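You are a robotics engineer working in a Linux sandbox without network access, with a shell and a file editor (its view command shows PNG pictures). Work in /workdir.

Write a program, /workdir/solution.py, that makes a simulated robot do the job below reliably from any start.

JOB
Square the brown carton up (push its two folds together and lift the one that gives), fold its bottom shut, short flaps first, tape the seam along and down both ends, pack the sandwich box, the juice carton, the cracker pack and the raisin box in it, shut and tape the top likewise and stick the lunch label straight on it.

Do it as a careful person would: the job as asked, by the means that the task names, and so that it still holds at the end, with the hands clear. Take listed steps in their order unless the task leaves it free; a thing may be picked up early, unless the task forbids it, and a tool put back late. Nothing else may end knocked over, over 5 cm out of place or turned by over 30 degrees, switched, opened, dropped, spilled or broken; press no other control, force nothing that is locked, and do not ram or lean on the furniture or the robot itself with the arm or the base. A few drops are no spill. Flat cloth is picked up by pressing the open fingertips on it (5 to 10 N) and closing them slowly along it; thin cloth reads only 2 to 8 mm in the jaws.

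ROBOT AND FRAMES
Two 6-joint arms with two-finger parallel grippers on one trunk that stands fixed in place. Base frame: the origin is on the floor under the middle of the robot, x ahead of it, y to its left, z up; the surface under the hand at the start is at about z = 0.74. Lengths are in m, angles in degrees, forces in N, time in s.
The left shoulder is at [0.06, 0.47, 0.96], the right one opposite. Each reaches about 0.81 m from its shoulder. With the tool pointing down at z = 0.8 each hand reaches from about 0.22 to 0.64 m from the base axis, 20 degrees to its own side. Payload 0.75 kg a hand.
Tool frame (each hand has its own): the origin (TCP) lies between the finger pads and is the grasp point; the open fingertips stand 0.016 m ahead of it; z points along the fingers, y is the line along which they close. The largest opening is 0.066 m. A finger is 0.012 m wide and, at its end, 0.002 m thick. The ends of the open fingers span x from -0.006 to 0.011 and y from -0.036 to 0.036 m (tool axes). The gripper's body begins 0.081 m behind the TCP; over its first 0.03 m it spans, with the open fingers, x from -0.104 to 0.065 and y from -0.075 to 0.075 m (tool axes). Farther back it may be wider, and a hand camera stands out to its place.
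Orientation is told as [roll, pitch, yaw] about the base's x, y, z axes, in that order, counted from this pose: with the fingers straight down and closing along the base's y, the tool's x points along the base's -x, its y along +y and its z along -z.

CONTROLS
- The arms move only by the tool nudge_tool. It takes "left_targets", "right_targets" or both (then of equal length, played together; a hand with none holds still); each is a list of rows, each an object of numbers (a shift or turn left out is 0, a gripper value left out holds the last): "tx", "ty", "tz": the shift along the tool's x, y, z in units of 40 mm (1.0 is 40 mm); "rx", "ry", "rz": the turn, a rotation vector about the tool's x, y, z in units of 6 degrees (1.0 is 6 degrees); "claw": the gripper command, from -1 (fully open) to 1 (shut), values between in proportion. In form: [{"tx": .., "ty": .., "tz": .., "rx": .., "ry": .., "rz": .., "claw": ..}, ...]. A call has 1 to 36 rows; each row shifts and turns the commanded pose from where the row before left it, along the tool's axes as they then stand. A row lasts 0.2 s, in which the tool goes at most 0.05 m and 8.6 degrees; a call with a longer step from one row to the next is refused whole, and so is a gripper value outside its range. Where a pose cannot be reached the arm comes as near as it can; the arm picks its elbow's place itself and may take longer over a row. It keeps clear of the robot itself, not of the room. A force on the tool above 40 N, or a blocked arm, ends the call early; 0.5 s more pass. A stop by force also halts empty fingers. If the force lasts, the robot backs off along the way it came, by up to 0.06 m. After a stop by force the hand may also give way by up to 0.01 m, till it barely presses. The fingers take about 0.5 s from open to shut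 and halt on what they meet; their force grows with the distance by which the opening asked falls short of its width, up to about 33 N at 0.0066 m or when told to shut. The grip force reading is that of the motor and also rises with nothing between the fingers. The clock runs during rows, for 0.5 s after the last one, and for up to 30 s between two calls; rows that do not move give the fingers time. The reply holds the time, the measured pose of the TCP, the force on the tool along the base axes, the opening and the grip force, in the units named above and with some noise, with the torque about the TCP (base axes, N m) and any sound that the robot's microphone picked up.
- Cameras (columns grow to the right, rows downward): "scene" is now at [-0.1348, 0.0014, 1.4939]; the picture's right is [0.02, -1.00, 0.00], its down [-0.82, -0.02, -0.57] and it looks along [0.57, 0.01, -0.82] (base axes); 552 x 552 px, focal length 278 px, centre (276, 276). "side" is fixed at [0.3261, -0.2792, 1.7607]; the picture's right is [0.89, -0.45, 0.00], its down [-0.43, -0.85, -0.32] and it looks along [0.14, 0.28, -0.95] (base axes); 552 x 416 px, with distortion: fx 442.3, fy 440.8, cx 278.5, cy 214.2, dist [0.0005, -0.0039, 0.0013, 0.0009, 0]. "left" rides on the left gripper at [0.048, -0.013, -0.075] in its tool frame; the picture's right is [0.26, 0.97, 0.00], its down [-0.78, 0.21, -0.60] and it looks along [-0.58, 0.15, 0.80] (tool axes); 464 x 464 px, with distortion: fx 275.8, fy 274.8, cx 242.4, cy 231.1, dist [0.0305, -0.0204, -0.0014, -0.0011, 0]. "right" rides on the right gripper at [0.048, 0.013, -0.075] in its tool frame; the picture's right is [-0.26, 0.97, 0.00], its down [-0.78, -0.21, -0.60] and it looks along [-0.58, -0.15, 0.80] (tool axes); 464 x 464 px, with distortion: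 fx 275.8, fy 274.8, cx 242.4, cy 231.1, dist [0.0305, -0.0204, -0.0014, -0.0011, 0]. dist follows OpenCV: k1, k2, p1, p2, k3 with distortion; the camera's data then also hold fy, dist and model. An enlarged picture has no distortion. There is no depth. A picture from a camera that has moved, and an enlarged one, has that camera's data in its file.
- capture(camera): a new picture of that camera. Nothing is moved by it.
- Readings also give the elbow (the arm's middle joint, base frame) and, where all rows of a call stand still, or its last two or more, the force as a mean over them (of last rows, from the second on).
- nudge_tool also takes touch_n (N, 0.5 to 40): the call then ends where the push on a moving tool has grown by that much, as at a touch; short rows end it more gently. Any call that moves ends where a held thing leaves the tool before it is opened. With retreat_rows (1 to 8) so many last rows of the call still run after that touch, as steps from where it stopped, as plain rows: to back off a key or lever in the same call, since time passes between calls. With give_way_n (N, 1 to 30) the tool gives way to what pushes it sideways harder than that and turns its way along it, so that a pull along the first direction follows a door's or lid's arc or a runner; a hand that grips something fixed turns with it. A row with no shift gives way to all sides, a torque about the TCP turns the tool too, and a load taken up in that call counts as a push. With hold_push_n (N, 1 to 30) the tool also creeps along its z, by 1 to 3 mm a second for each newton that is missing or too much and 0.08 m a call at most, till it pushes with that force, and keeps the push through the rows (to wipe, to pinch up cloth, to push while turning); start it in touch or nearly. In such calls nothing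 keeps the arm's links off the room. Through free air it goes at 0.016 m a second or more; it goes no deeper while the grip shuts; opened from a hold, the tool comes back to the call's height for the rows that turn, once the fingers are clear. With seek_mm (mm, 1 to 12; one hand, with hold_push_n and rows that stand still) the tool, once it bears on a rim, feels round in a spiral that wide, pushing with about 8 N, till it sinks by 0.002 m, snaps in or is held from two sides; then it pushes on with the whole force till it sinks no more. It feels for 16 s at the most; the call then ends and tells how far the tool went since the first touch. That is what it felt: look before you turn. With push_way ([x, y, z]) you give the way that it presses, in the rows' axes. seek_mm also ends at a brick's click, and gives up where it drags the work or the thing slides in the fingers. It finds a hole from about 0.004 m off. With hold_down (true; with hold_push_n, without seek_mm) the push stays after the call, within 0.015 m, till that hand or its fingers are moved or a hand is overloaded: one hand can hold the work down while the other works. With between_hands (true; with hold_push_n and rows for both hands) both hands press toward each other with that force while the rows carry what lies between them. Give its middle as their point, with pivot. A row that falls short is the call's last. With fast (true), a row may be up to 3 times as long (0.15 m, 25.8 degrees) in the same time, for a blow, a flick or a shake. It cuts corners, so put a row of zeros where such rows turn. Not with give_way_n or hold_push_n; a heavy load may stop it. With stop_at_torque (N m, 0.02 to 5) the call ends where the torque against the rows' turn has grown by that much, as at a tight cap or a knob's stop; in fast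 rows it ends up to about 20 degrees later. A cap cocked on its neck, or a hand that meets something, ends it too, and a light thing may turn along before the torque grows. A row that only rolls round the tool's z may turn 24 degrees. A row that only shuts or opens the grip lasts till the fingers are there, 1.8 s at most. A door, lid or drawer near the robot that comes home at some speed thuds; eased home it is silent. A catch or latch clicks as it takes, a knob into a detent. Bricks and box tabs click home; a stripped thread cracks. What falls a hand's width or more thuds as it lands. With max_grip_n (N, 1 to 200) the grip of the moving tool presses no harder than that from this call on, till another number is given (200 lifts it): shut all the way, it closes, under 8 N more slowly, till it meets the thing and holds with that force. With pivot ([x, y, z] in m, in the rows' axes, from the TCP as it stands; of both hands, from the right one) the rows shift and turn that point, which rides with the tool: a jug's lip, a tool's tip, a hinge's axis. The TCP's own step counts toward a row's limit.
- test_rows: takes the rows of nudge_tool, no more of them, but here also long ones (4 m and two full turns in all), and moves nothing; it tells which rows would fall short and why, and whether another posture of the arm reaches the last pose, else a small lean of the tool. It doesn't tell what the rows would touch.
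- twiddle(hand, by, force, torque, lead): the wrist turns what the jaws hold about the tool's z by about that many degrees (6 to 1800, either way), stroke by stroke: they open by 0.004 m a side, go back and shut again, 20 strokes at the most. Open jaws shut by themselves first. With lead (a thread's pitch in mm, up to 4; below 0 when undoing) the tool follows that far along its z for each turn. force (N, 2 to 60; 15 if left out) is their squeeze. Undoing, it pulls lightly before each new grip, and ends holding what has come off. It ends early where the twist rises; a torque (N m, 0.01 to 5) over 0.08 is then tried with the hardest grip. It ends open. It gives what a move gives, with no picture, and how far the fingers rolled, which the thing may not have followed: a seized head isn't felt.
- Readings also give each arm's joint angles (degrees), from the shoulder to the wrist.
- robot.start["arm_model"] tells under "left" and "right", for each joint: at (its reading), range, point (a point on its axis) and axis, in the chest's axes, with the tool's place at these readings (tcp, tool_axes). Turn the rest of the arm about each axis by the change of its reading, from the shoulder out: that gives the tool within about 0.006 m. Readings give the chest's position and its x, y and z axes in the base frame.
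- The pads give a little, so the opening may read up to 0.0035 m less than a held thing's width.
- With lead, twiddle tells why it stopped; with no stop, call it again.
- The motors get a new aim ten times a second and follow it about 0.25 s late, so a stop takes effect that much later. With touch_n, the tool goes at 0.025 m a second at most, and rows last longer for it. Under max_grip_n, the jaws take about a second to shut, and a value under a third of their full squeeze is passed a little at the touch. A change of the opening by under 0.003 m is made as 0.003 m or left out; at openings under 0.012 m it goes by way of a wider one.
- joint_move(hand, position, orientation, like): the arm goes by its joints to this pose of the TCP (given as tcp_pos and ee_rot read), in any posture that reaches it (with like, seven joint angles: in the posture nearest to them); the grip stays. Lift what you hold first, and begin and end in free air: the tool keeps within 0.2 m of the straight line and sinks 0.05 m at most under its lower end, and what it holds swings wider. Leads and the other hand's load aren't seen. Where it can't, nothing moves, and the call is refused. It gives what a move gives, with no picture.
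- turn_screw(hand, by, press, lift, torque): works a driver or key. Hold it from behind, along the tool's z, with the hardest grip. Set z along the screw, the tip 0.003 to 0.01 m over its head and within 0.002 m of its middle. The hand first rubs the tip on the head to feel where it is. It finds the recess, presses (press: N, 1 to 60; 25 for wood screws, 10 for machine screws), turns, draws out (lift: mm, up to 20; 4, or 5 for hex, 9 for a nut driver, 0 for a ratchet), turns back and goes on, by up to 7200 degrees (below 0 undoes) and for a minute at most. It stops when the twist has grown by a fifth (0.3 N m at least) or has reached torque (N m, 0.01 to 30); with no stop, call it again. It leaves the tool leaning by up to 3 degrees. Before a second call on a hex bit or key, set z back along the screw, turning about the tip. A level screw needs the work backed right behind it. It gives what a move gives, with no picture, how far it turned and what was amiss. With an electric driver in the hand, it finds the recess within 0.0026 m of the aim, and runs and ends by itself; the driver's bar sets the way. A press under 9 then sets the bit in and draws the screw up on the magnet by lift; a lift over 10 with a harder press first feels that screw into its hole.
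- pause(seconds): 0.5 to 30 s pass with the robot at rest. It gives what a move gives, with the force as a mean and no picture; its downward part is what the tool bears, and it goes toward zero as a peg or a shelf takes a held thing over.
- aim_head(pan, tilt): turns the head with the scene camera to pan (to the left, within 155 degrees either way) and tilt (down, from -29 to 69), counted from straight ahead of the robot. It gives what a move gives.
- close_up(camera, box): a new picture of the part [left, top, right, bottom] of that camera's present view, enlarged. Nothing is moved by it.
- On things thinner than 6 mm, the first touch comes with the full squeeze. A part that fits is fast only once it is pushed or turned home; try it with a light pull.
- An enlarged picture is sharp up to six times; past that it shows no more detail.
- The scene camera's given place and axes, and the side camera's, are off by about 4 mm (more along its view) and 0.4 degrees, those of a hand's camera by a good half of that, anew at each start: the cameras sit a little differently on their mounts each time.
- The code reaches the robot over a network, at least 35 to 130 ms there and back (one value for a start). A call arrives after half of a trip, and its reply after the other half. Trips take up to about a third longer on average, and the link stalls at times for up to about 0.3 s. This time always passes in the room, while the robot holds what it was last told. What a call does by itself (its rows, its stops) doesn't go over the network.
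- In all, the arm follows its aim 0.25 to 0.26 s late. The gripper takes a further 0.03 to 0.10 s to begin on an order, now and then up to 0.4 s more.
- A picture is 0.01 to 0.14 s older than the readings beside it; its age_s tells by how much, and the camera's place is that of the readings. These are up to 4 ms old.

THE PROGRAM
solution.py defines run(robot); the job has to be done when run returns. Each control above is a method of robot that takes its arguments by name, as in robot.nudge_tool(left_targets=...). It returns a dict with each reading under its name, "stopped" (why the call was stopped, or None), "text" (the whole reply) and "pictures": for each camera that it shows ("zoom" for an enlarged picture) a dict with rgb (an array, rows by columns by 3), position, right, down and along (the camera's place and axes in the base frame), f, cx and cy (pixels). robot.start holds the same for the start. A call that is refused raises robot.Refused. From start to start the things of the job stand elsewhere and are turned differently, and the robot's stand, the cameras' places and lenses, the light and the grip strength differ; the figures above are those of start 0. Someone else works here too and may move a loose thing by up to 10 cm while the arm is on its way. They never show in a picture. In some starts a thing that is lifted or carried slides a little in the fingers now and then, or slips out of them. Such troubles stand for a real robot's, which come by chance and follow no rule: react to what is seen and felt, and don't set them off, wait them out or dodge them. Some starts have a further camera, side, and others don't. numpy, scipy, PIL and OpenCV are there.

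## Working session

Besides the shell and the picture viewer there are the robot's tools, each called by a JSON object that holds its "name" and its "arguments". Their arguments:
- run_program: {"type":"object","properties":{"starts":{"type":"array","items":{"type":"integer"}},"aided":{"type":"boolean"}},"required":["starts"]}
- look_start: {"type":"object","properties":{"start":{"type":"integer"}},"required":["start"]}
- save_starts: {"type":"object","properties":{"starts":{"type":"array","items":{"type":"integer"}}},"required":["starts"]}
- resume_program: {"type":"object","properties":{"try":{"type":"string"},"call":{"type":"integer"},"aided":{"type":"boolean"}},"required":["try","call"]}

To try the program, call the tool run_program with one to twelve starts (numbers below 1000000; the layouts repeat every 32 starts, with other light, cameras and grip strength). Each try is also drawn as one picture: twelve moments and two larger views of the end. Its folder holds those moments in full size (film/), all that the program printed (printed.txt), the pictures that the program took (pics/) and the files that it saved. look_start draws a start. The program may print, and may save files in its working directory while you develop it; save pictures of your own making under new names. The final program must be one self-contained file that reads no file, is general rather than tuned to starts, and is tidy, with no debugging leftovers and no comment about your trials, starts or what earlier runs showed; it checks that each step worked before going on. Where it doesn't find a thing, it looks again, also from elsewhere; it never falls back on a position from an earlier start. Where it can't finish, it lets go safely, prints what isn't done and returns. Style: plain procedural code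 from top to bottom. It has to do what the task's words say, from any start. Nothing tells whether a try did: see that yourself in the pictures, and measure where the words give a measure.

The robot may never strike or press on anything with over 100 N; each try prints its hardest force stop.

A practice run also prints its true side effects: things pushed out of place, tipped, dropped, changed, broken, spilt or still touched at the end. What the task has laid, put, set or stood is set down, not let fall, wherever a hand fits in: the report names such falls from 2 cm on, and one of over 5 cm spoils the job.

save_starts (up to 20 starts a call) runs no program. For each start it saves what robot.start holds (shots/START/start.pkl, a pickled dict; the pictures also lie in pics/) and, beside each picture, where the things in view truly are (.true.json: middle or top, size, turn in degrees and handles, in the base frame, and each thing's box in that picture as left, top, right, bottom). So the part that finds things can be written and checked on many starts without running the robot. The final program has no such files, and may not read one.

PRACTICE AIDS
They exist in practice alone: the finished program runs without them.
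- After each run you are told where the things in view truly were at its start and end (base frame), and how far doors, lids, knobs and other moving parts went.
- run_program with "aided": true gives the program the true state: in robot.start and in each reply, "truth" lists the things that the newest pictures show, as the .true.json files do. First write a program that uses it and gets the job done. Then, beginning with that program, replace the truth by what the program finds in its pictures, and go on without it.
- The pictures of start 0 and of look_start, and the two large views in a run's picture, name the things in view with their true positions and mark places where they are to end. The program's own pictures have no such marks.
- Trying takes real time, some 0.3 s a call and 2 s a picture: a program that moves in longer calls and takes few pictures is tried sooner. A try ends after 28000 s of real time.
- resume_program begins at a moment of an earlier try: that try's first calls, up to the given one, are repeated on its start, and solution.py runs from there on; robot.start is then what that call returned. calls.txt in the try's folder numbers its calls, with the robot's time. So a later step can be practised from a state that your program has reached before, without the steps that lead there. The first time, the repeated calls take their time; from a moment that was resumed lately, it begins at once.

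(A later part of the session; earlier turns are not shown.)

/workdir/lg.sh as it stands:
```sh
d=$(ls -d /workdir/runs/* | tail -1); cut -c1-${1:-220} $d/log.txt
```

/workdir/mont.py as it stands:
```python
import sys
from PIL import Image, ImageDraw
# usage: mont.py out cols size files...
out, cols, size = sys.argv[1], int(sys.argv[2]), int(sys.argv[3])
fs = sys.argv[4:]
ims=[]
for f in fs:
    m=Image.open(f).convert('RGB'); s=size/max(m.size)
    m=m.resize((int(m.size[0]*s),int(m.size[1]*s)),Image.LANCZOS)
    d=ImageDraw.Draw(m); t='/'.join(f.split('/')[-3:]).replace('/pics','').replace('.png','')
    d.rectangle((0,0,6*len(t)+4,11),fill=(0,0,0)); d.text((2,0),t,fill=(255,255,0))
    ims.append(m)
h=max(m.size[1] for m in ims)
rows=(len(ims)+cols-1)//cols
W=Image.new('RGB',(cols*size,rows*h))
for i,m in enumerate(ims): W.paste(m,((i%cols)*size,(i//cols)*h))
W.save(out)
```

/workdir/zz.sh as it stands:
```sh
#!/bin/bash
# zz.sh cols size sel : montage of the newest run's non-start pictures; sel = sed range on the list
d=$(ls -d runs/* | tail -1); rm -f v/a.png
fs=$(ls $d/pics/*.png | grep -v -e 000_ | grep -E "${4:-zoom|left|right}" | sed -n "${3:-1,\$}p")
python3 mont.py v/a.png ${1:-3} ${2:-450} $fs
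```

```bash
cd /workdir && ./lg.sh 400; ./zz.sh 4 350 3,14 zoom
```

```text
[62]  c[0.408, 0.085, 0.742] y-90.0 t0 lw=2 rw=2
[67]  l p[0.409 0.198 0.758] d[2.4 0.  0.8] a1.2 F[ 1.2 22.  -7.7] w0.0 q[ 33  32 112  30  25   3]
[67]  r p[ 0.412 -0.142  0.782] d[3.8 1.1 4.3] a1.2 F[  1.6 -21.   -1.1] w0.066 q[ 37  32 106  37  25  10]
[68] sq c[0.411, 0.093, 0.742] y-90.0 t0 lw=3 rw=3
[69]  l p[0.408 0.197 0.758] d[ 1.8 -1.7  1.4] a1.3 F[ 0.4 21.2 -6.5] w0.0 q[ 33  32 112  30  25   4]
[69]  r p[ 0.412 -0.14   0.81 ] d[ 3.5 -1.2  1.4] a0.8 F[  0.5 -21.1  -4.3] w0.066 q[ 37  28 105  32  29  16]
[70] 14 c[0.41, 0.091, 0.742] y-90.0 t0 lw=14 rw=14
[71]  l p[0.407 0.196 0.758] d[ 0.5 -2.8  1.6] a0.9 F[1.1 3.6 5. ] w0.0 q[ 32  32 114  39  25  -6]
[71]  r p[ 0.414 -0.125  0.852] d[ 5.3 -4.5  0.4] a0.4 F[ 1.1 -6.5 -4.5] w0.066 q[ 39  25 100  26  35  25]
[72] 32 c[0.409, 0.089, 0.742] y-90.0 t0 lw=32 rw=32
[73]  l p[0.407 0.199 0.757] d[ 0.4 -1.4  0.9] a0.3 F[2.2 1.3 1.8] w0.0 q[ 30  32 115  54  25 -21]
[73]  r p[ 0.41  -0.066  0.906] d[ 1.4 -1.7  1. ] a0.4 F[-6.9 -9.7  1.7] w0.066 q[45 26 87 19 45 38]
[74] 62 c[0.408, 0.089, 0.742] y-90.0 t0 lw=63 rw=63
[75]  l p[0.406 0.199 0.757] d[-0.1  1.   0.4] a0.2 F[-1.4 -0.3 -5.2] w0.0 q[ 33  32 113  31  25   4]
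[75]  r p[ 0.409 -0.142  0.804] d[0.4 0.1 0.9] a0.4 F[1.1 1.3 2.9] w0.066 q[ 37  28 106  33  28  14]
[76] back c[0.408, 0.092, 0.742] y-90.0 t0 lw=15 rw=15
[77]  l p[0.408 0.204 0.756] d[2.1 2.9 0.5] a0.3 F[0.3 2.8 6.7] w0.0 q[ 28  32 116  61  27 -29]
[77]  r p[ 0.42  -0.043  0.903] d[ 11.4 -11.    3.1] a0.8 F[ -7.6 -13.1   1.4] w0.066 q[46 30 80 17 47 42]
[78] 75 c[0.413, 0.095, 0.756] y-88.0 t8 lw=58 rw=58
[79]  l p[0.41  0.206 0.812] d[ 3.5 10.3 -3.9] a0.7 F[ 2.4  4.6 -8. ] w0.0 q[ 28  24 116  45  32 -11]
[79]  r p[ 0.428 -0.012  0.909] d[ 19.7 -15.1   4.2] a2.5 F[ -7.1 -15.8   2.9] w0.066 q[48 35 70 14 51 48]
[80] 90 c[0.419, 0.126, 0.765] y-86.0 t13 lw=48 rw=48
[82]  r p[ 0.428 -0.011  0.903] d[ 19.9 -13.9   4.2] a2.8 F[-0.1 -6.8 11.2] w0.066 q[48 35 71 15 50 48]
[83] alone c[0.419, 0.131, 0.763] y-86.0 t12 ftf=1 lw=48 rw=48
[83] CK c
[85] 110 c[0.418, 0.177, 0.762] y-87.0 t11 ltf=3 lw=48 rw=48
[87] back c[0.411, 0.174, 0.742] y-90.0 t0 ltf=1 lw=17 rw=17
[90] 125 c[0.411, 0.174, 0.742] y-90.0 t0 ltf=1 lw=17 rw=17
[92] back c[0.411, 0.174, 0.742] y-90.0 t0 ltf=1 lw=17 rw=17
[95] later c[0.411, 0.174, 0.742] y-90.0 t0 ltf=1 lw=17 rw=17
[95] CK d
```

View /workdir/v/a.png

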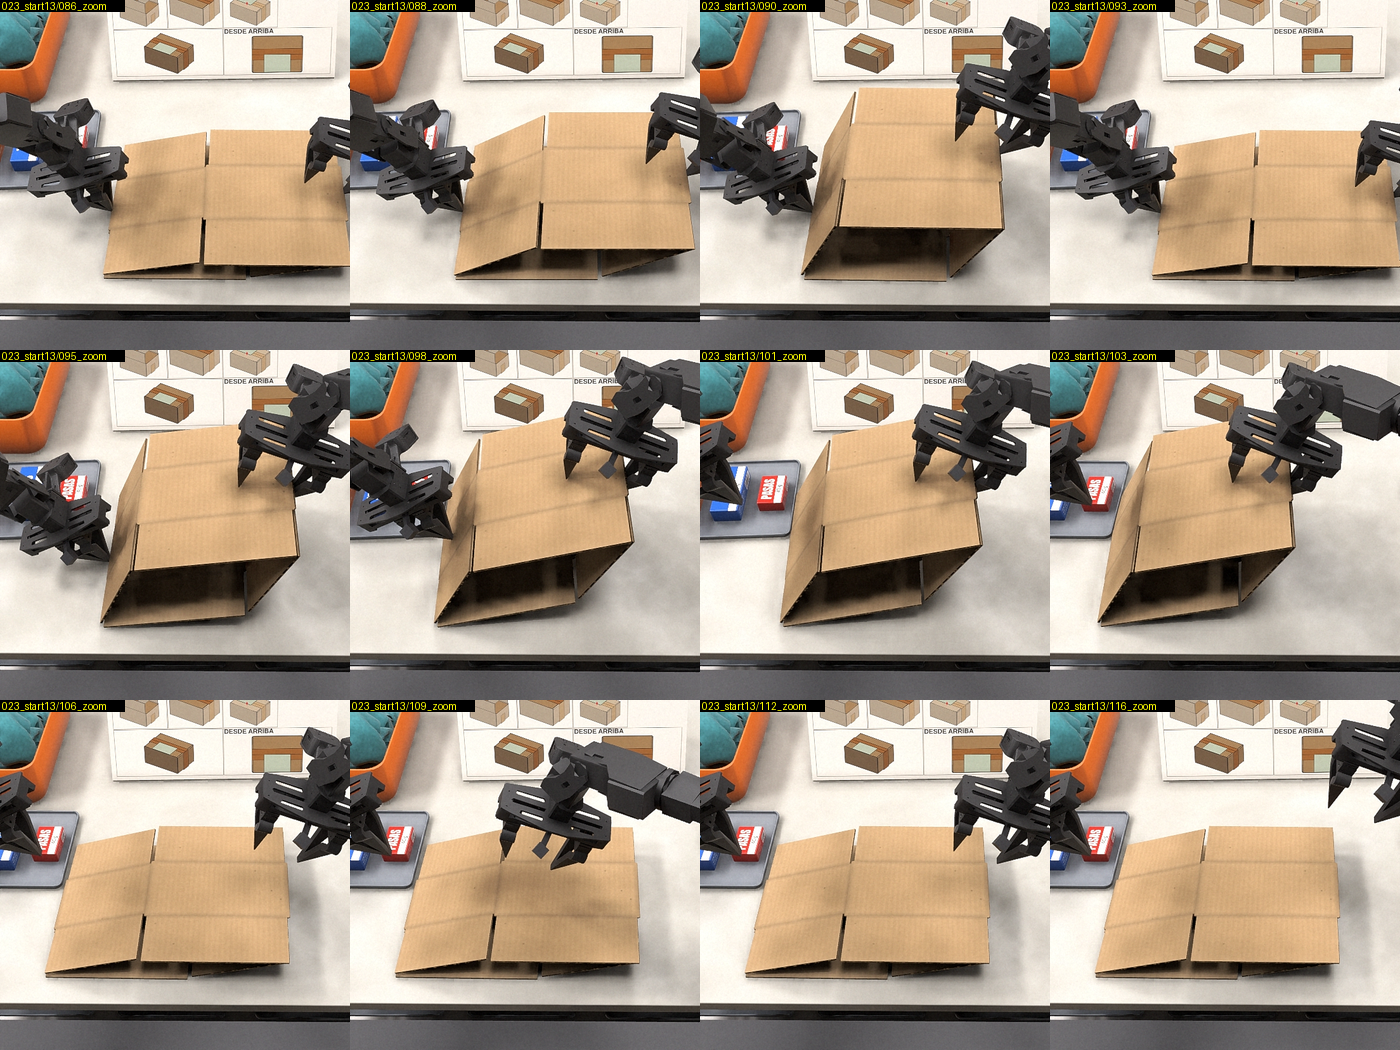

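```bash
cd /workdir; ls; cat src/00_base.py
```

```text
__pycache__
cal1.pkl
cal1.py
cal2.py
cal3.py
cal4.py
ck
ck_a.pkl
dev.py
dry.py
exp.py
give.py
give2.py
gripview.py
kin.py
lg.sh
lib0.py
lib1.py
mk.sh
mont.py
pics
runs
shots
solution.py
src
start0
v
vis0.py
zz.sh
"""Square up, tape, pack, shut and label a lunch carton with two arms."""
import cv2
import numpy as np
from scipy.ndimage import map_coordinates
from scipy.spatial.transform import Rotation

X, Y, Z = np.eye(3)
TABLE = 0.74
HANDS = ("left", "right")
SIDE = {"left": -1, "right": 1}
S = {}  # what the program knows: readings, commands, calibration


class Trouble(Exception):
    """A step cannot be done."""


# ---------------------------------------------------------------- geometry

def sind(a):
    return np.sin(np.radians(a))


def cosd(a):
    return np.cos(np.radians(a))


def atand(y, x):
    return np.degrees(np.arctan2(y, x))


def wrap(a, period=360):
    return (a + period / 2) % period - period / 2


def norm(v):
    return float(np.linalg.norm(v))


def unit(v):
    return np.asarray(v, float) / norm(v)


def vec(*v):
    return np.array(v, float)


def rx(a):
    c, s = cosd(a), sind(a)
    return np.array([[1, 0, 0], [0, c, -s], [0, s, c]])


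def ry(a):
    c, s = cosd(a), sind(a)
    return np.array([[c, 0, s], [0, 1, 0], [-s, 0, c]])


def rz(a):
    c, s = cosd(a), sind(a)
    return np.array([[c, -s, 0], [s, c, 0], [0, 0, 1]])


def turn(rotvec):
    return Rotation.from_rotvec(rotvec, degrees=True).as_matrix()


def rotvec(R):
    return Rotation.from_matrix(R).as_rotvec(degrees=True)


def heading(azimuth, tilt=90):
    """A direction at this azimuth, tilted this far from straight down."""
    return vec(cosd(azimuth) * sind(tilt), sind(azimuth) * sind(tilt), -cosd(tilt))


def axes(z, x=None, y=None):
    """Tool axes with the fingers along z, and x or y as near as can be to the given one."""
    z = unit(z)
    if y is not None:
        x = np.cross(y, z)
    x = unit(x - z * np.dot(x, z))
    return np.column_stack([x, np.cross(z, x), z])


def tip_at(point, R):
    """The tool pose that has the fingertips at this point."""
    return point - 0.016 * R[:, 2], R


def blend(a, b, t):
    return a[0] + (b[0] - a[0]) * t, a[1] @ turn(rotvec(a[1].T @ b[1]) * t)


def compose(a, b):
    return a[0] + a[1] @ b[0], a[1] @ b[1]


def inverse(a):
    return -a[1].T @ a[0], a[1].T


def shifted(pose, by):
    return pose[0] + by, pose[1]


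# -------------------------------------------------------------- kinematics

DOWN = np.diag([-1.0, 1.0, -1.0])
Q_LOW = vec(-175, -104, 2, -175, -105, -175)
Q_HIGH = vec(175, 70, 178, 175, 126, 175)
UPPER_ARM = vec(0.05955, 0, 0.3)
FOREARM, HAND = 0.3, 0.1997
SAG = vec(0, 0.11, 0.09, 0.5, 0.2, 0.5)  # degrees per N m of the arm's own weight
GIVE = vec(0.76, 0.22, 0.24, 0.65, 0.2, 5.5)  # degrees per N m from outside
FRICTION = vec(0.08, 0.66, 0.4, 0.14, 0.18, 0.12)  # degrees by which a moving joint trails


def shoulder(hand):
    return vec(0.06, -0.47 * SIDE[hand], 0.96)


def bearing(hand, point):
    d = point - shoulder(hand)
    return atand(d[1], d[0])


def links(hand, q):
    """The joints' axes and places, and the tool's pose."""
    s = SIDE[hand]
    waist = rz(s * q[0])
    upper = waist @ ry(q[1])
    fore = upper @ ry(q[2])
    fork = fore @ rz(s * q[3])
    R = fork @ ry(q[4]) @ rz(s * q[5])
    top = shoulder(hand)
    elbow = top + upper @ UPPER_ARM
    wrist = elbow + FOREARM * fore[:, 2]
    axis = np.array([s * Z, waist[:, 1], waist[:, 1], s * fore[:, 2], fork[:, 1], s * R[:, 2]])
    return axis, np.array([top, top, elbow, wrist, wrist, wrist]), (wrist + HAND * R[:, 2], R)


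def forward(hand, q):
    return links(hand, q)[2]


def postures(hand, pose, margin=0.0):
    """The sets of joint angles that reach this pose."""
    s = SIDE[hand]
    d = pose[0] - HAND * pose[1][:, 2] - shoulder(hand)
    upper = norm(UPPER_ARM)
    c = (d @ d - upper ** 2 - FOREARM ** 2) / (2 * upper * FOREARM)
    if abs(c) > 1:
        return []
    bend, crook, swing = np.degrees(np.arccos(c)), atand(UPPER_ARM[0], UPPER_ARM[2]), atand(d[1], d[0])
    lift = atand(np.hypot(d[0], d[1]), d[2]) - atand(FOREARM * sind(bend), upper + FOREARM * c) - crook
    M = (rz(swing) @ ry(lift + bend + crook)).T @ pose[1]
    pitch = np.degrees(np.arccos(np.clip(M[2, 2], -1, 1)))
    both = [vec(s * swing, lift, bend + crook, s * atand(f * M[1, 2], f * M[0, 2]), f * pitch,
                s * atand(f * M[2, 1], -f * M[2, 0])) for f in (1, -1)]
    return [q for q in both if np.all(q > Q_LOW + margin) and np.all(q < Q_HIGH - margin)]


def nearest_posture(hand, pose, like):
    found = postures(hand, pose)
    if not found:
        raise Trouble(f"the {hand} hand cannot reach {np.round(pose[0], 3)}")
    return min(found, key=lambda q: np.abs(q - like).sum())


def droop(hand, q):
    """How far the joints give way under the arm's weight and its load."""
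    axis, at, (p, R) = links(hand, q)
    top, elbow, wrist = at[1], at[2], at[3]
    masses = [(1, 0.8, top + 0.75 * (elbow - top)), (2, 1.11, elbow + 0.49 * (wrist - elbow)),
              (4, 0.53, wrist + 0.058 * R[:, 2]), (5, 0.59, wrist + R @ vec(-0.024, 0, 0.112))]
    torque = np.zeros(6)
    for last, mass, centre in masses:
        torque[:last + 1] += (np.cross(centre - at, -9.81 * mass * Z) * axis).sum(1)[:last + 1]
    mass, centre = S["load"][hand]
    outside = np.cross(p + R @ centre - at, -9.81 * mass * Z) - np.cross(p + R @ S["point"][hand] - at, S["push"][hand])
    return SAG * torque + GIVE * (outside * axis).sum(1)


# ------------------------------------------------------------------ motion

def call(name, **arguments):
    reply = getattr(S["robot"], name)(**arguments)
    if "left_tcp_pos" in reply:
        S["reading"] = reply
    return reply


def read_joints(hand):
    return np.delete(S["reading"][hand + "_joint angles"], 2)


def read_pose(hand):
    r = S["reading"]
    return np.array(r[hand + "_tcp_pos"]), Rotation.from_euler("xyz", r[hand + "_ee_rot"], degrees=True).as_matrix() @ DOWN


def corrected(hand, q, pose, offset):
    """A pose as read, put right by the offsets of the joints."""
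    return compose(compose(forward(hand, q + offset), inverse(forward(hand, q))), pose)


def pose_of(hand):
    """Where the tool truly is."""
    return corrected(hand, read_joints(hand), read_pose(hand), S["offset"][hand])


def aim_of(hand):
    """Where the tool was last meant to be."""
    return forward(hand, S["aim"][hand])


def width_of(hand):
    return S["reading"][hand + "_gripper_width"]


def force_on(hand):
    return np.array(S["reading"][hand + "_ft_force"])


def begin(robot):
    S.update(robot=robot, reading=robot.start, aim={}, sent={}, lean={}, load={}, offset={}, mount={}, trim={},
             push={}, point={}, order={}, head=np.zeros(6), view=None)
    for hand in HANDS:
        S["offset"][hand], S["mount"][hand], S["trim"][hand] = np.zeros(6), np.zeros(6), np.zeros(6)
        S["load"][hand], S["point"][hand] = (0.0, np.zeros(3)), 0.016 * Z
        take_stock(hand, read_pose(hand))


def take_stock(hand, sent):
    """Start afresh from where the arm has come to rest."""
    S["aim"][hand] = read_joints(hand) + S["offset"][hand]
    S["sent"][hand], S["lean"][hand], S["push"][hand] = sent, np.zeros(6), np.zeros(3)
    S["order"][hand] = read_joints(hand)


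def command_for(hand, q):
    """The joint command that brings the arm truly to q, against sag and friction."""
    order = q - S["offset"][hand] - droop(hand, q) + S["trim"][hand]
    S["lean"][hand] = np.clip(S["lean"][hand] + (order - S["order"][hand]) / 0.15, -1, 1)
    S["aim"][hand], S["order"][hand] = q, order
    return np.clip(order + FRICTION * S["lean"][hand], Q_LOW + 0.2, Q_HIGH - 0.2)


def swing(hand, pose, like=None):
    """Go through free air by the joints."""
    q = nearest_posture(hand, pose, S["aim"][hand] if like is None else like)
    order = command_for(hand, q)
    p, R = forward(hand, order)
    angles = Rotation.from_matrix(R @ DOWN).as_euler("xyz", degrees=True)
    reply = call("joint_move", hand=hand, position=p.tolist(), orientation=angles.tolist(),
                 like=np.insert(order, 2, 0).tolist())
    S["sent"][hand] = (p, R)
    if reply["stopped"]:
        take_stock(hand, read_pose(hand))
    return reply["stopped"]


def row_count(a, b, speed, spin):
    return int(np.ceil(max(norm(b[0] - a[0]) / speed, norm(rotvec(a[1].T @ b[1])) / spin) / 0.2 - 1e-6))


def move(left=None, right=None, speed=0.12, spin=32, rest=0, grip=None, push=None, least=1, **options):
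    """Take one hand or both through these poses on straight lines; returns why it stopped early, if it did."""
    ways = {h: [w] if isinstance(w, tuple) else list(w) for h, w in zip(HANDS, (left, right)) if w is not None}
    steps = {h: [] for h in ways}
    last = {h: aim_of(h) for h in ways}
    for goals in zip(*ways.values()):
        n = max([least] + [row_count(last[h], g, speed, spin) for h, g in zip(ways, goals)])
        for h, g in zip(ways, goals):
            steps[h] += [blend(last[h], g, (k + 1) / n) for k in range(n)]
            last[h] = g
    joints, orders = {}, {}
    for h in ways:
        joints[h] = [S["aim"][h]]
        for pose in steps[h]:
            joints[h].append(nearest_posture(h, pose, joints[h][-1]))
    for h in ways:
        orders[h] = []
        pushes = np.linspace(S["push"][h], (push or {}).get(h, S["push"][h]), len(joints[h]))
        for q, S["push"][h] in zip(joints[h][1:], pushes[1:]):
            orders[h].append(forward(h, command_for(h, q)))
        orders[h] += orders[h][-1:] * rest
    return play(orders, grip or {}, options)


def play(orders, grip, options):
    lines = {h: [S["sent"][h]] for h in orders}
    for goals in zip(*orders.values()):
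        n = max([1] + [row_count(lines[h][-1], g, 0.24, 42) for h, g in zip(orders, goals)])
        for h, g in zip(orders, goals):
            lines[h] += [blend(lines[h][-1], g, (k + 1) / n) for k in range(n)]
    total = len(next(iter(lines.values()))) - 1
    for first in range(0, total, 36):
        parts = {h: line[first:first + 37] for h, line in lines.items()}
        targets = {h + "_targets": [as_row(a, b, grip.get(h)) for a, b in zip(part, part[1:])] for h, part in parts.items()}
        stopped = call("nudge_tool", **targets, **options)["stopped"]
        for h, part in parts.items():
            S["sent"][h] = part[-1]
            if stopped:
                take_stock(h, place_on_line(part, read_pose(h)) if "row's line" in stopped else read_pose(h))
        if stopped:
            return stopped
    return None


def as_row(a, b, opening):
    step = np.r_[a[1].T @ (b[0] - a[0]) / 0.04, rotvec(a[1].T @ b[1]) / 6]
    row = dict(zip(("tx", "ty", "tz", "rx", "ry", "rz"), step.tolist()))
    if opening is not None:
        row["claw"] = float(np.clip(1 - 2 * opening / 0.066, -1, 1))
    return row


def place_on_line(line, pose):
    spots = [blend(a, b, t) for a, b in zip(line, line[1:]) for t in np.linspace(0, 1, 13)]
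    return min(spots, key=lambda c: norm(c[0] - pose[0]) + 0.001 * norm(rotvec(c[1].T @ pose[1])))


def go(hand, way, grip=None, push=None, **options):
    return move(**{hand: way}, grip=None if grip is None else {hand: grip}, push=None if push is None else {hand: push}, **options)


def step(hand, by, **options):
    return go(hand, shifted(aim_of(hand), by), **options)


def jaws(hand, opening, rows=3, **options):
    """Open or shut the fingers to this width; returns the width they have come to."""
    call("nudge_tool", **{hand + "_targets": [as_row(S["sent"][hand], S["sent"][hand], opening)] * rows}, **options)
    return width_of(hand)
```

```bash
cd /workdir; cat src/10_vision.py src/20_flat.py
```

```text
# ----------------------------------------------------------------- cameras

CORNERS = np.array([[i, j, k] for i in (0, 1) for j in (0, 1) for k in (0, 1)], float)
LENS = vec(0.048, 0, -0.075)  # about where a hand's camera sits in its tool frame


def project(cam, points):
    d = np.asarray(points, float) - cam["position"]
    depth = np.maximum(d @ cam["along"], 0.01)
    x, y = d @ cam["right"] / depth, d @ cam["down"] / depth
    if cam.get("dist") is not None:
        k1, k2, p1, p2, _ = cam["dist"]
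        r = np.minimum(x * x + y * y, 1.5)
        gain = 1 + k1 * r + k2 * r * r
        x, y = x * gain + 2 * p1 * x * y + p2 * (r + 2 * x * x), y * gain + p1 * (r + 2 * y * y) + 2 * p2 * x * y
    return np.stack([cam["cx"] + cam["f"] * x, cam["cy"] + cam.get("fy", cam["f"]) * y], -1)


def ray(cam, pixels):
    pixels = np.asarray(pixels, float)
    x = x0 = (pixels[..., 0] - cam["cx"]) / cam["f"]
    y = y0 = (pixels[..., 1] - cam["cy"]) / cam.get("fy", cam["f"])
    if cam.get("dist") is not None:
        k1, k2, p1, p2, _ = cam["dist"]
        for _ in range(3):
            r = x * x + y * y
            gain = 1 + k1 * r + k2 * r * r
            x, y = (x0 - 2 * p1 * x * y - p2 * (r + 2 * x * x)) / gain, (y0 - p1 * (r + 2 * y * y) - 2 * p2 * x * y) / gain
    return np.multiply.outer(x, cam["right"]) + np.multiply.outer(y, cam["down"]) + cam["along"]


def on_level(cam, pixels, z):
    d = ray(cam, pixels)
    return cam["position"] + d * ((z - cam["position"][2]) / d[..., 2])[..., None]


def carried(cam, by):
    """The camera, moved by a rigid motion."""
    turned = {k: by[1] @ cam[k] for k in ("right", "down", "along")}
    return dict(cam, position=by[0] + by[1] @ cam["position"], **turned)


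def remounted(cam, error):
    """The camera, shifted and turned in its own axes."""
    A = np.column_stack([cam["right"], cam["down"], cam["along"]])
    R = turn(A @ error[3:])
    return carried(cam, (cam["position"] - R @ cam["position"] + A @ error[:3], R))


def hand_camera(raw, offset, mount):
    hand, q = raw["hand"], raw["joints"]
    return remounted(carried(raw, compose(forward(hand, q + offset), inverse(forward(hand, q)))), mount)


def raw_hand_picture(hand):
    picture = call("capture", camera=hand)["pictures"][hand]
    return dict(picture, hand=hand, joints=read_joints(hand))


def hand_picture(hand):
    return hand_camera(raw_hand_picture(hand), S["offset"][hand], S["mount"][hand])


def aim_head(pan, tilt):
    call("aim_head", pan=pan, tilt=tilt)
    S["view"] = call("capture", camera="scene")["pictures"]["scene"]


def raw_head_picture(point, radius):
    view = S["view"]
    half = int(np.clip(radius * view["f"] / ((point - view["position"]) @ view["along"]), 20, 270))
    u, v = np.clip(project(view, point), half, np.array(view["rgb"].shape[1::-1]) - half).astype(int).tolist()
    return call("close_up", camera="scene", box=[u - half, v - half, u + half, v + half])["pictures"]["zoom"]


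def head_picture(point, radius):
    """An enlarged picture from the head of what lies round this point."""
    return remounted(raw_head_picture(point, radius), S["head"])


def shades(cam):
    """Per pixel: how far red outweighs blue, how far it outweighs green, and the brightness."""
    if "shades" not in cam:
        f = cv2.GaussianBlur(cam["rgb"].astype(np.float32), (0, 0), 0.7)
        total = f.sum(2) + 12
        cam["shades"] = (f[..., 0] - f[..., 2]) / total, (f[..., 0] - f[..., 1]) / total, total / 3
    return cam["shades"]


def slab(origin, a, b, c):
    return origin + CORNERS @ np.array([a, b, c])


def cover(cam, solids):
    """The pixels that these convex solids take up."""
    mask = np.zeros(cam["rgb"].shape[:2], np.uint8)
    for solid in solids:
        hull = cv2.convexHull(np.clip(np.round((project(cam, solid) - 0.5) * 8), -3e4, 3e4).astype(np.int32))
        cv2.fillConvexPoly(mask, hull, 1, shift=3)
    return mask > 0


def grown(mask, by):
    kernel = cv2.getStructuringElement(cv2.MORPH_ELLIPSE, (2 * abs(by) + 1,) * 2)
    return (cv2.dilate if by > 0 else cv2.erode)(mask.astype(np.uint8), kernel) > 0


def outline(cam, solids, spacing=5):
    """Points on the outline of the solids: a function that gives them in space, their pixels and their normals."""
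    height, width = cam["rgb"].shape[:2]
    sides, owner, share, normals = [], [], [], []
    for k, corners in enumerate(project(cam, solids)):
        hull = cv2.convexHull(corners.astype(np.float32), returnPoints=False).ravel()
        a = corners[hull]
        d = np.roll(a, -1, 0) - a
        length = np.linalg.norm(d, axis=1) + 1e-9
        n = np.c_[d[:, 1], -d[:, 0]] / length[:, None]
        n *= np.sign(((a - corners.mean(0)) * n).sum(1))[:, None]
        sides.append((n, (a * n).sum(1)))
        for i, count in enumerate((np.minimum(length, 600) / spacing).astype(int)):
            owner += [(k, hull[i], hull[(i + 1) % len(hull)])] * count
            share += [(j + 0.5) / count for j in range(count)]
            normals += [n[i]] * count
    owner, share, normals = np.array(owner, int).reshape(-1, 3), np.array(share)[:, None], np.array(normals).reshape(-1, 2)

    def in_space(s):
        return s[owner[:, 0], owner[:, 1]] * (1 - share) + s[owner[:, 0], owner[:, 2]] * share

    pixels = project(cam, in_space(solids))
    keep = (pixels.min(1) > 3) & (pixels[:, 0] < width - 3) & (pixels[:, 1] < height - 3)
    for k, (n, reach) in enumerate(sides):
        keep &= (((pixels + 0.4 * normals) @ n.T - reach).max(1) > 0) | (owner[:, 0] == k)
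    owner, share = owner[keep], share[keep]
    return in_space, pixels[keep], normals[keep]


def edge_offsets(inside, usable, pixels, normals, reach):
    """How far along each normal `inside` turns negative, and whether it does so within reach."""
    s = np.arange(-reach - 3, reach + 3.01, 0.5)
    at = pixels[:, None] + normals[:, None] * s[None, :, None] - 0.5
    at = [at[..., 1], at[..., 0]]
    v = map_coordinates(inside, at, order=1, mode="nearest")
    ok = map_coordinates(usable.astype(np.float32), at, order=1) > 0.9
    here, there = v[:, 6:-7], v[:, 7:-6]
    edge = (here > 0) & (there <= 0) & (v[:, :-13] > 0) & (v[:, 13:] < 0) & ok[:, :-13] & ok[:, 13:] & ok[:, 6:-7]
    offset = s[6:-7] + 0.5 * here / np.maximum(here - there, 1e-6)
    best = np.arange(len(v)), np.where(edge, np.abs(offset), 1e3).argmin(1)
    return offset[best], edge[best]


def fit_outlines(views, start, spread, reaches, mean=None):
    """Adjust numbers till model outlines lie on the edges seen.

    A view is (model, inside, usable, numbers): model(x) gives a camera and solids and depends on x[numbers].
    Returns the numbers and, per view, the share and the count of outline points that found their edge.
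    """
    x, spread = np.array(start, float), np.array(spread, float)
    mean = x.copy() if mean is None else mean
    for reach in reaches:
        blocks = []
        for model, inside, usable, numbers in views:
            in_space, pixels, normals = outline(*model(x))
            offset, found = edge_offsets(inside, usable, pixels, normals, reach)
            slopes = np.zeros((len(pixels), len(x)))
            for i in numbers:
                cam, solids = model(x + np.eye(len(x))[i] * spread[i] / 100)
                slopes[:, i] = ((project(cam, in_space(solids)) - pixels) * normals).sum(1) * 100
            blocks.append((slopes[found], offset[found], usable[pixels[:, 1].astype(int), pixels[:, 0].astype(int)].sum()))
        J, r, d = np.vstack([b[0] for b in blocks]), np.concatenate([b[1] for b in blocks]), np.zeros(len(x))
        for _ in range(8):
            w = 1 / (1 + ((r - J @ d) / max(0.8, reach / 6)) ** 2) ** 2 / 9
            d = np.linalg.solve(J.T @ (J * w[:, None]) + np.eye(len(x)), J.T @ (w * r) - (x - mean) / spread)
        x += d * spread
    hits = np.array([(np.abs(offset - slopes @ d) < 1.8).sum() for slopes, offset, _ in blocks])
    return x, hits / np.maximum([b[2] for b in blocks], 1), hits


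def card_colour(cam, solids):
    """`inside` and `usable` for brown card, from the colours on and round the solids."""
    warm, red, light = shades(cam)
    body = cover(cam, solids)
    on = body & (light > 0.45 * np.percentile(light, 85))
    if on.sum() < 50:
        return np.full(warm.shape, -1, np.float32), np.zeros(warm.shape, bool)
    level = np.median(light[on])
    around = grown(body, 30) & ~body & (light > 0.9 * level)
    plain = np.percentile(warm[around], 30) if around.any() else 0.03
    card = max(np.median(warm[on]), plain + 0.05)
    return warm - (card + plain) / 2, (light > 0.4 * level) & (red < np.median(red[on]) + 0.09)


def plan_view(cam, centre, half, z, scale):
    """The picture redrawn from above for things at height z, and the place of each of its pixels."""
    dy, dx = np.meshgrid(np.arange(half[1], -half[1], -scale), np.arange(half[0], -half[0], -scale))
    places = np.dstack([centre[0] + dx, centre[1] + dy, np.full_like(dx, z)])
    at = (project(cam, places) - 0.5).astype(np.float32)
    return {"rgb": cv2.remap(cam["rgb"], at[..., 0], at[..., 1], cv2.INTER_LINEAR)}, places


def blobs(mask, least):
    count, labels, stats, _ = cv2.connectedComponentsWithStats(mask.astype(np.uint8), connectivity=4)
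    order = sorted(range(1, count), key=lambda k: -stats[k, cv2.CC_STAT_AREA])
    return [labels == k for k in order if stats[k, cv2.CC_STAT_AREA] >= least]


def bounding_box(points):
    """Middle, long side, short side and the long side's direction of the least rectangle round these places."""
    (x, y), (a, b), angle = cv2.minAreaRect((points[:, :2] * 1000).astype(np.float32))
    return vec(x, y, 0) / 1000, max(a, b) / 1000, min(a, b) / 1000, angle if a >= b else angle + 90


# ------------------------------------------- the flat carton and calibration

LONG, SHORT, HIGH, FLAP, CARD = 0.21, 0.15, 0.101, 0.077, 0.004
PARKED = {h: (vec(0.22, -0.42 * SIDE[h], 1.1), DOWN) for h in HANDS}
UPRIGHT = vec(0, 0, 90, 0, 90, 0)  # a posture with the forearm unrolled


def flat_solids(x, y, yaw):
    """The flat carton round its middle; yaw is the direction from its left fold to its right one."""
    short, long, solids = vec(SHORT, 0, 0.0052), vec(LONG, 0, 0), []
    for start, along, half in ((vec(-0.18, 0, 0), long, 0.1275), (vec(0.03, 0, 0), short, 0.1235),
                               (vec(-0.18, 0, CARD), short, 0.1235), (vec(-0.03, 0, 0.0092), long, 0.1275)):
        solids.append(slab(start - HIGH / 2 * Y, along, HIGH * Y, CARD * Z))
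        solids.append(slab(start + 0.003 * X - half * Y, along - 0.006 * X, 2 * half * Y, CARD * Z))
    return np.array(solids) @ rz(yaw).T + vec(x, y, TABLE)


def rough_flat_carton(cam):
    """The flat carton as the largest even brown rectangle on the table."""
    plan, places = plan_view(cam, vec(0.42, -0.03), (0.32, 0.42), TABLE + 0.01, 0.003)
    warm, red, light = shades(plan)
    bright = light > 0.75 * np.percentile(light, 90)
    table = np.percentile(warm[bright], 25)
    best = None
    for step_up in (0.04, 0.07, 0.1):
        brown = (warm > table + step_up) & (red < 0.72 * warm + 0.02) & (light > 0.5 * np.percentile(light, 90))
        brown = grown(grown(grown(brown, 2), -14), 12)
        for blob in blobs(brown, 3000)[:2]:
            middle, a, b, angle = bounding_box(places[blob])
            miss = abs(a - 0.357) + abs(b - 0.252)
            if best is None or miss < best[0]:
                best = miss, vec(middle[0], middle[1], wrap(angle + 90, 180) - 90)
    return best[1] if best and best[0] < 0.14 else None


def find_flat_carton():
    for _ in range(3):
        raw = raw_head_picture(vec(0.42, -0.03, TABLE), 0.36)
        cam = remounted(raw, S["head"])
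        guess = rough_flat_carton(cam)
        if guess is not None:
            view = (lambda x: (cam, flat_solids(*x)), *card_colour(cam, flat_solids(*guess)), range(3))
            x, share, _ = fit_outlines([view], guess, (0.03, 0.03, 10), (30, 20, 10, 5, 3))
            if share[0] > 0.3:
                return x, raw
        park(*HANDS)
    raise Trouble("the flat carton is not to be seen")


def park(*hands):
    for hand in hands:
        swing(hand, PARKED[hand], UPRIGHT)


def calibration_poses(hand, middle):
    """Well-spread postures of the wrist from which the hand's camera has the whole carton in view."""
    s = SIDE[hand]
    sight = vec(-0.44, -0.19 * s, 0.88)
    options = []
    for azimuth in range(-180, 180, 30):
        for tilt in (15, 35, 50):
            way = heading(bearing(hand, middle) + azimuth, tilt)
            for roll in range(0, 360, 45):
                R = axes(way, x=Z + 0.01 * X) @ rz(roll) @ axes(sight, x=X).T
                pose = (middle - 0.4 * way - R @ LENS, R)
                if 0.2 < pose[0][0] < 0.5 and pose[0][2] > 0.92 and s * pose[0][1] < 0.1 and R[2, 2] < 0.1:
                    options += [(q, pose) for q in postures(hand, pose, 8) if abs(q[3]) < 100 and abs(q[4]) > 20 and q[2] > 40]
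    chosen = []
    for wish in ((0, 80, 0), (70, 60, 90), (40, -45, 60), (-20, 60, 140), (-70, 50, -30), (0, 45, -120)):
        chosen.append(min(options, key=lambda o: norm((o[0][3:] - wish) * (1, 1.3, 0.6))))
    return chosen


def calibrate():
    """Find the offsets of the joints and of the cameras by looking at the flat carton with all of them."""
    park(*HANDS)
    aim_head(0, 50)
    flat, raw = find_flat_carton()
    shots = {}
    for hand in HANDS + HANDS:
        if hand in shots:
            continue
        pictures = []
        for q, pose in calibration_poses(hand, vec(flat[0], flat[1], TABLE)):
            swing(hand, pose, q)
            call("pause", seconds=0.5)
            pictures.append(raw_hand_picture(hand))
        park(hand)
        before, (flat, raw) = flat, find_flat_carton()
        if norm((flat - before) * (1, 1, 0.003)) < 0.004:
            shots[hand] = (flat, raw, pictures)
    if len(shots) < 2:
        raise Trouble("the carton does not lie still")
    solve_calibration(shots)


def solve_calibration(shots):
    spread = np.r_[[0.004] * 3, [0.4] * 3, np.tile(np.r_[0.02, 0.02, 3, 1, 0.5, 0.5, 3, 1.5, 3, [0.0023] * 3, [0.25] * 3], 2)]
    start, views = np.zeros(36), []
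    for k, (hand, (flat, raw, pictures)) in zip((6, 21), shots.items()):
        start[k:k + 3] = flat
        solids = flat_solids(*flat)
        views.append((lambda x, k=k, raw=raw: (remounted(raw, x[:6]), flat_solids(*x[k:k + 3])),
                      *card_colour(raw, solids), [*range(6), *range(k, k + 3)]))
        for p in pictures:
            views.append((lambda x, k=k, p=p: (hand_camera(p, x[k + 3:k + 9], x[k + 9:k + 15]), flat_solids(*x[k:k + 3])),
                          *card_colour(p, solids), range(k, k + 15)))
    x, share, _ = fit_outlines(views, start, spread, (40, 30, 18, 10, 5, 3, 3))
    if np.median(share) < 0.5:
        raise Trouble("the cameras do not agree about the carton")
    S["head"] = x[:6]
    for k, hand in zip((6, 21), shots):
        S["offset"][hand], S["mount"][hand] = x[k + 3:k + 9], x[k + 9:k + 15]
        S["aim"][hand] = S["aim"][hand] + S["offset"][hand]
    note("calibrated", x[:6], x[6:21], x[21:], share)
```

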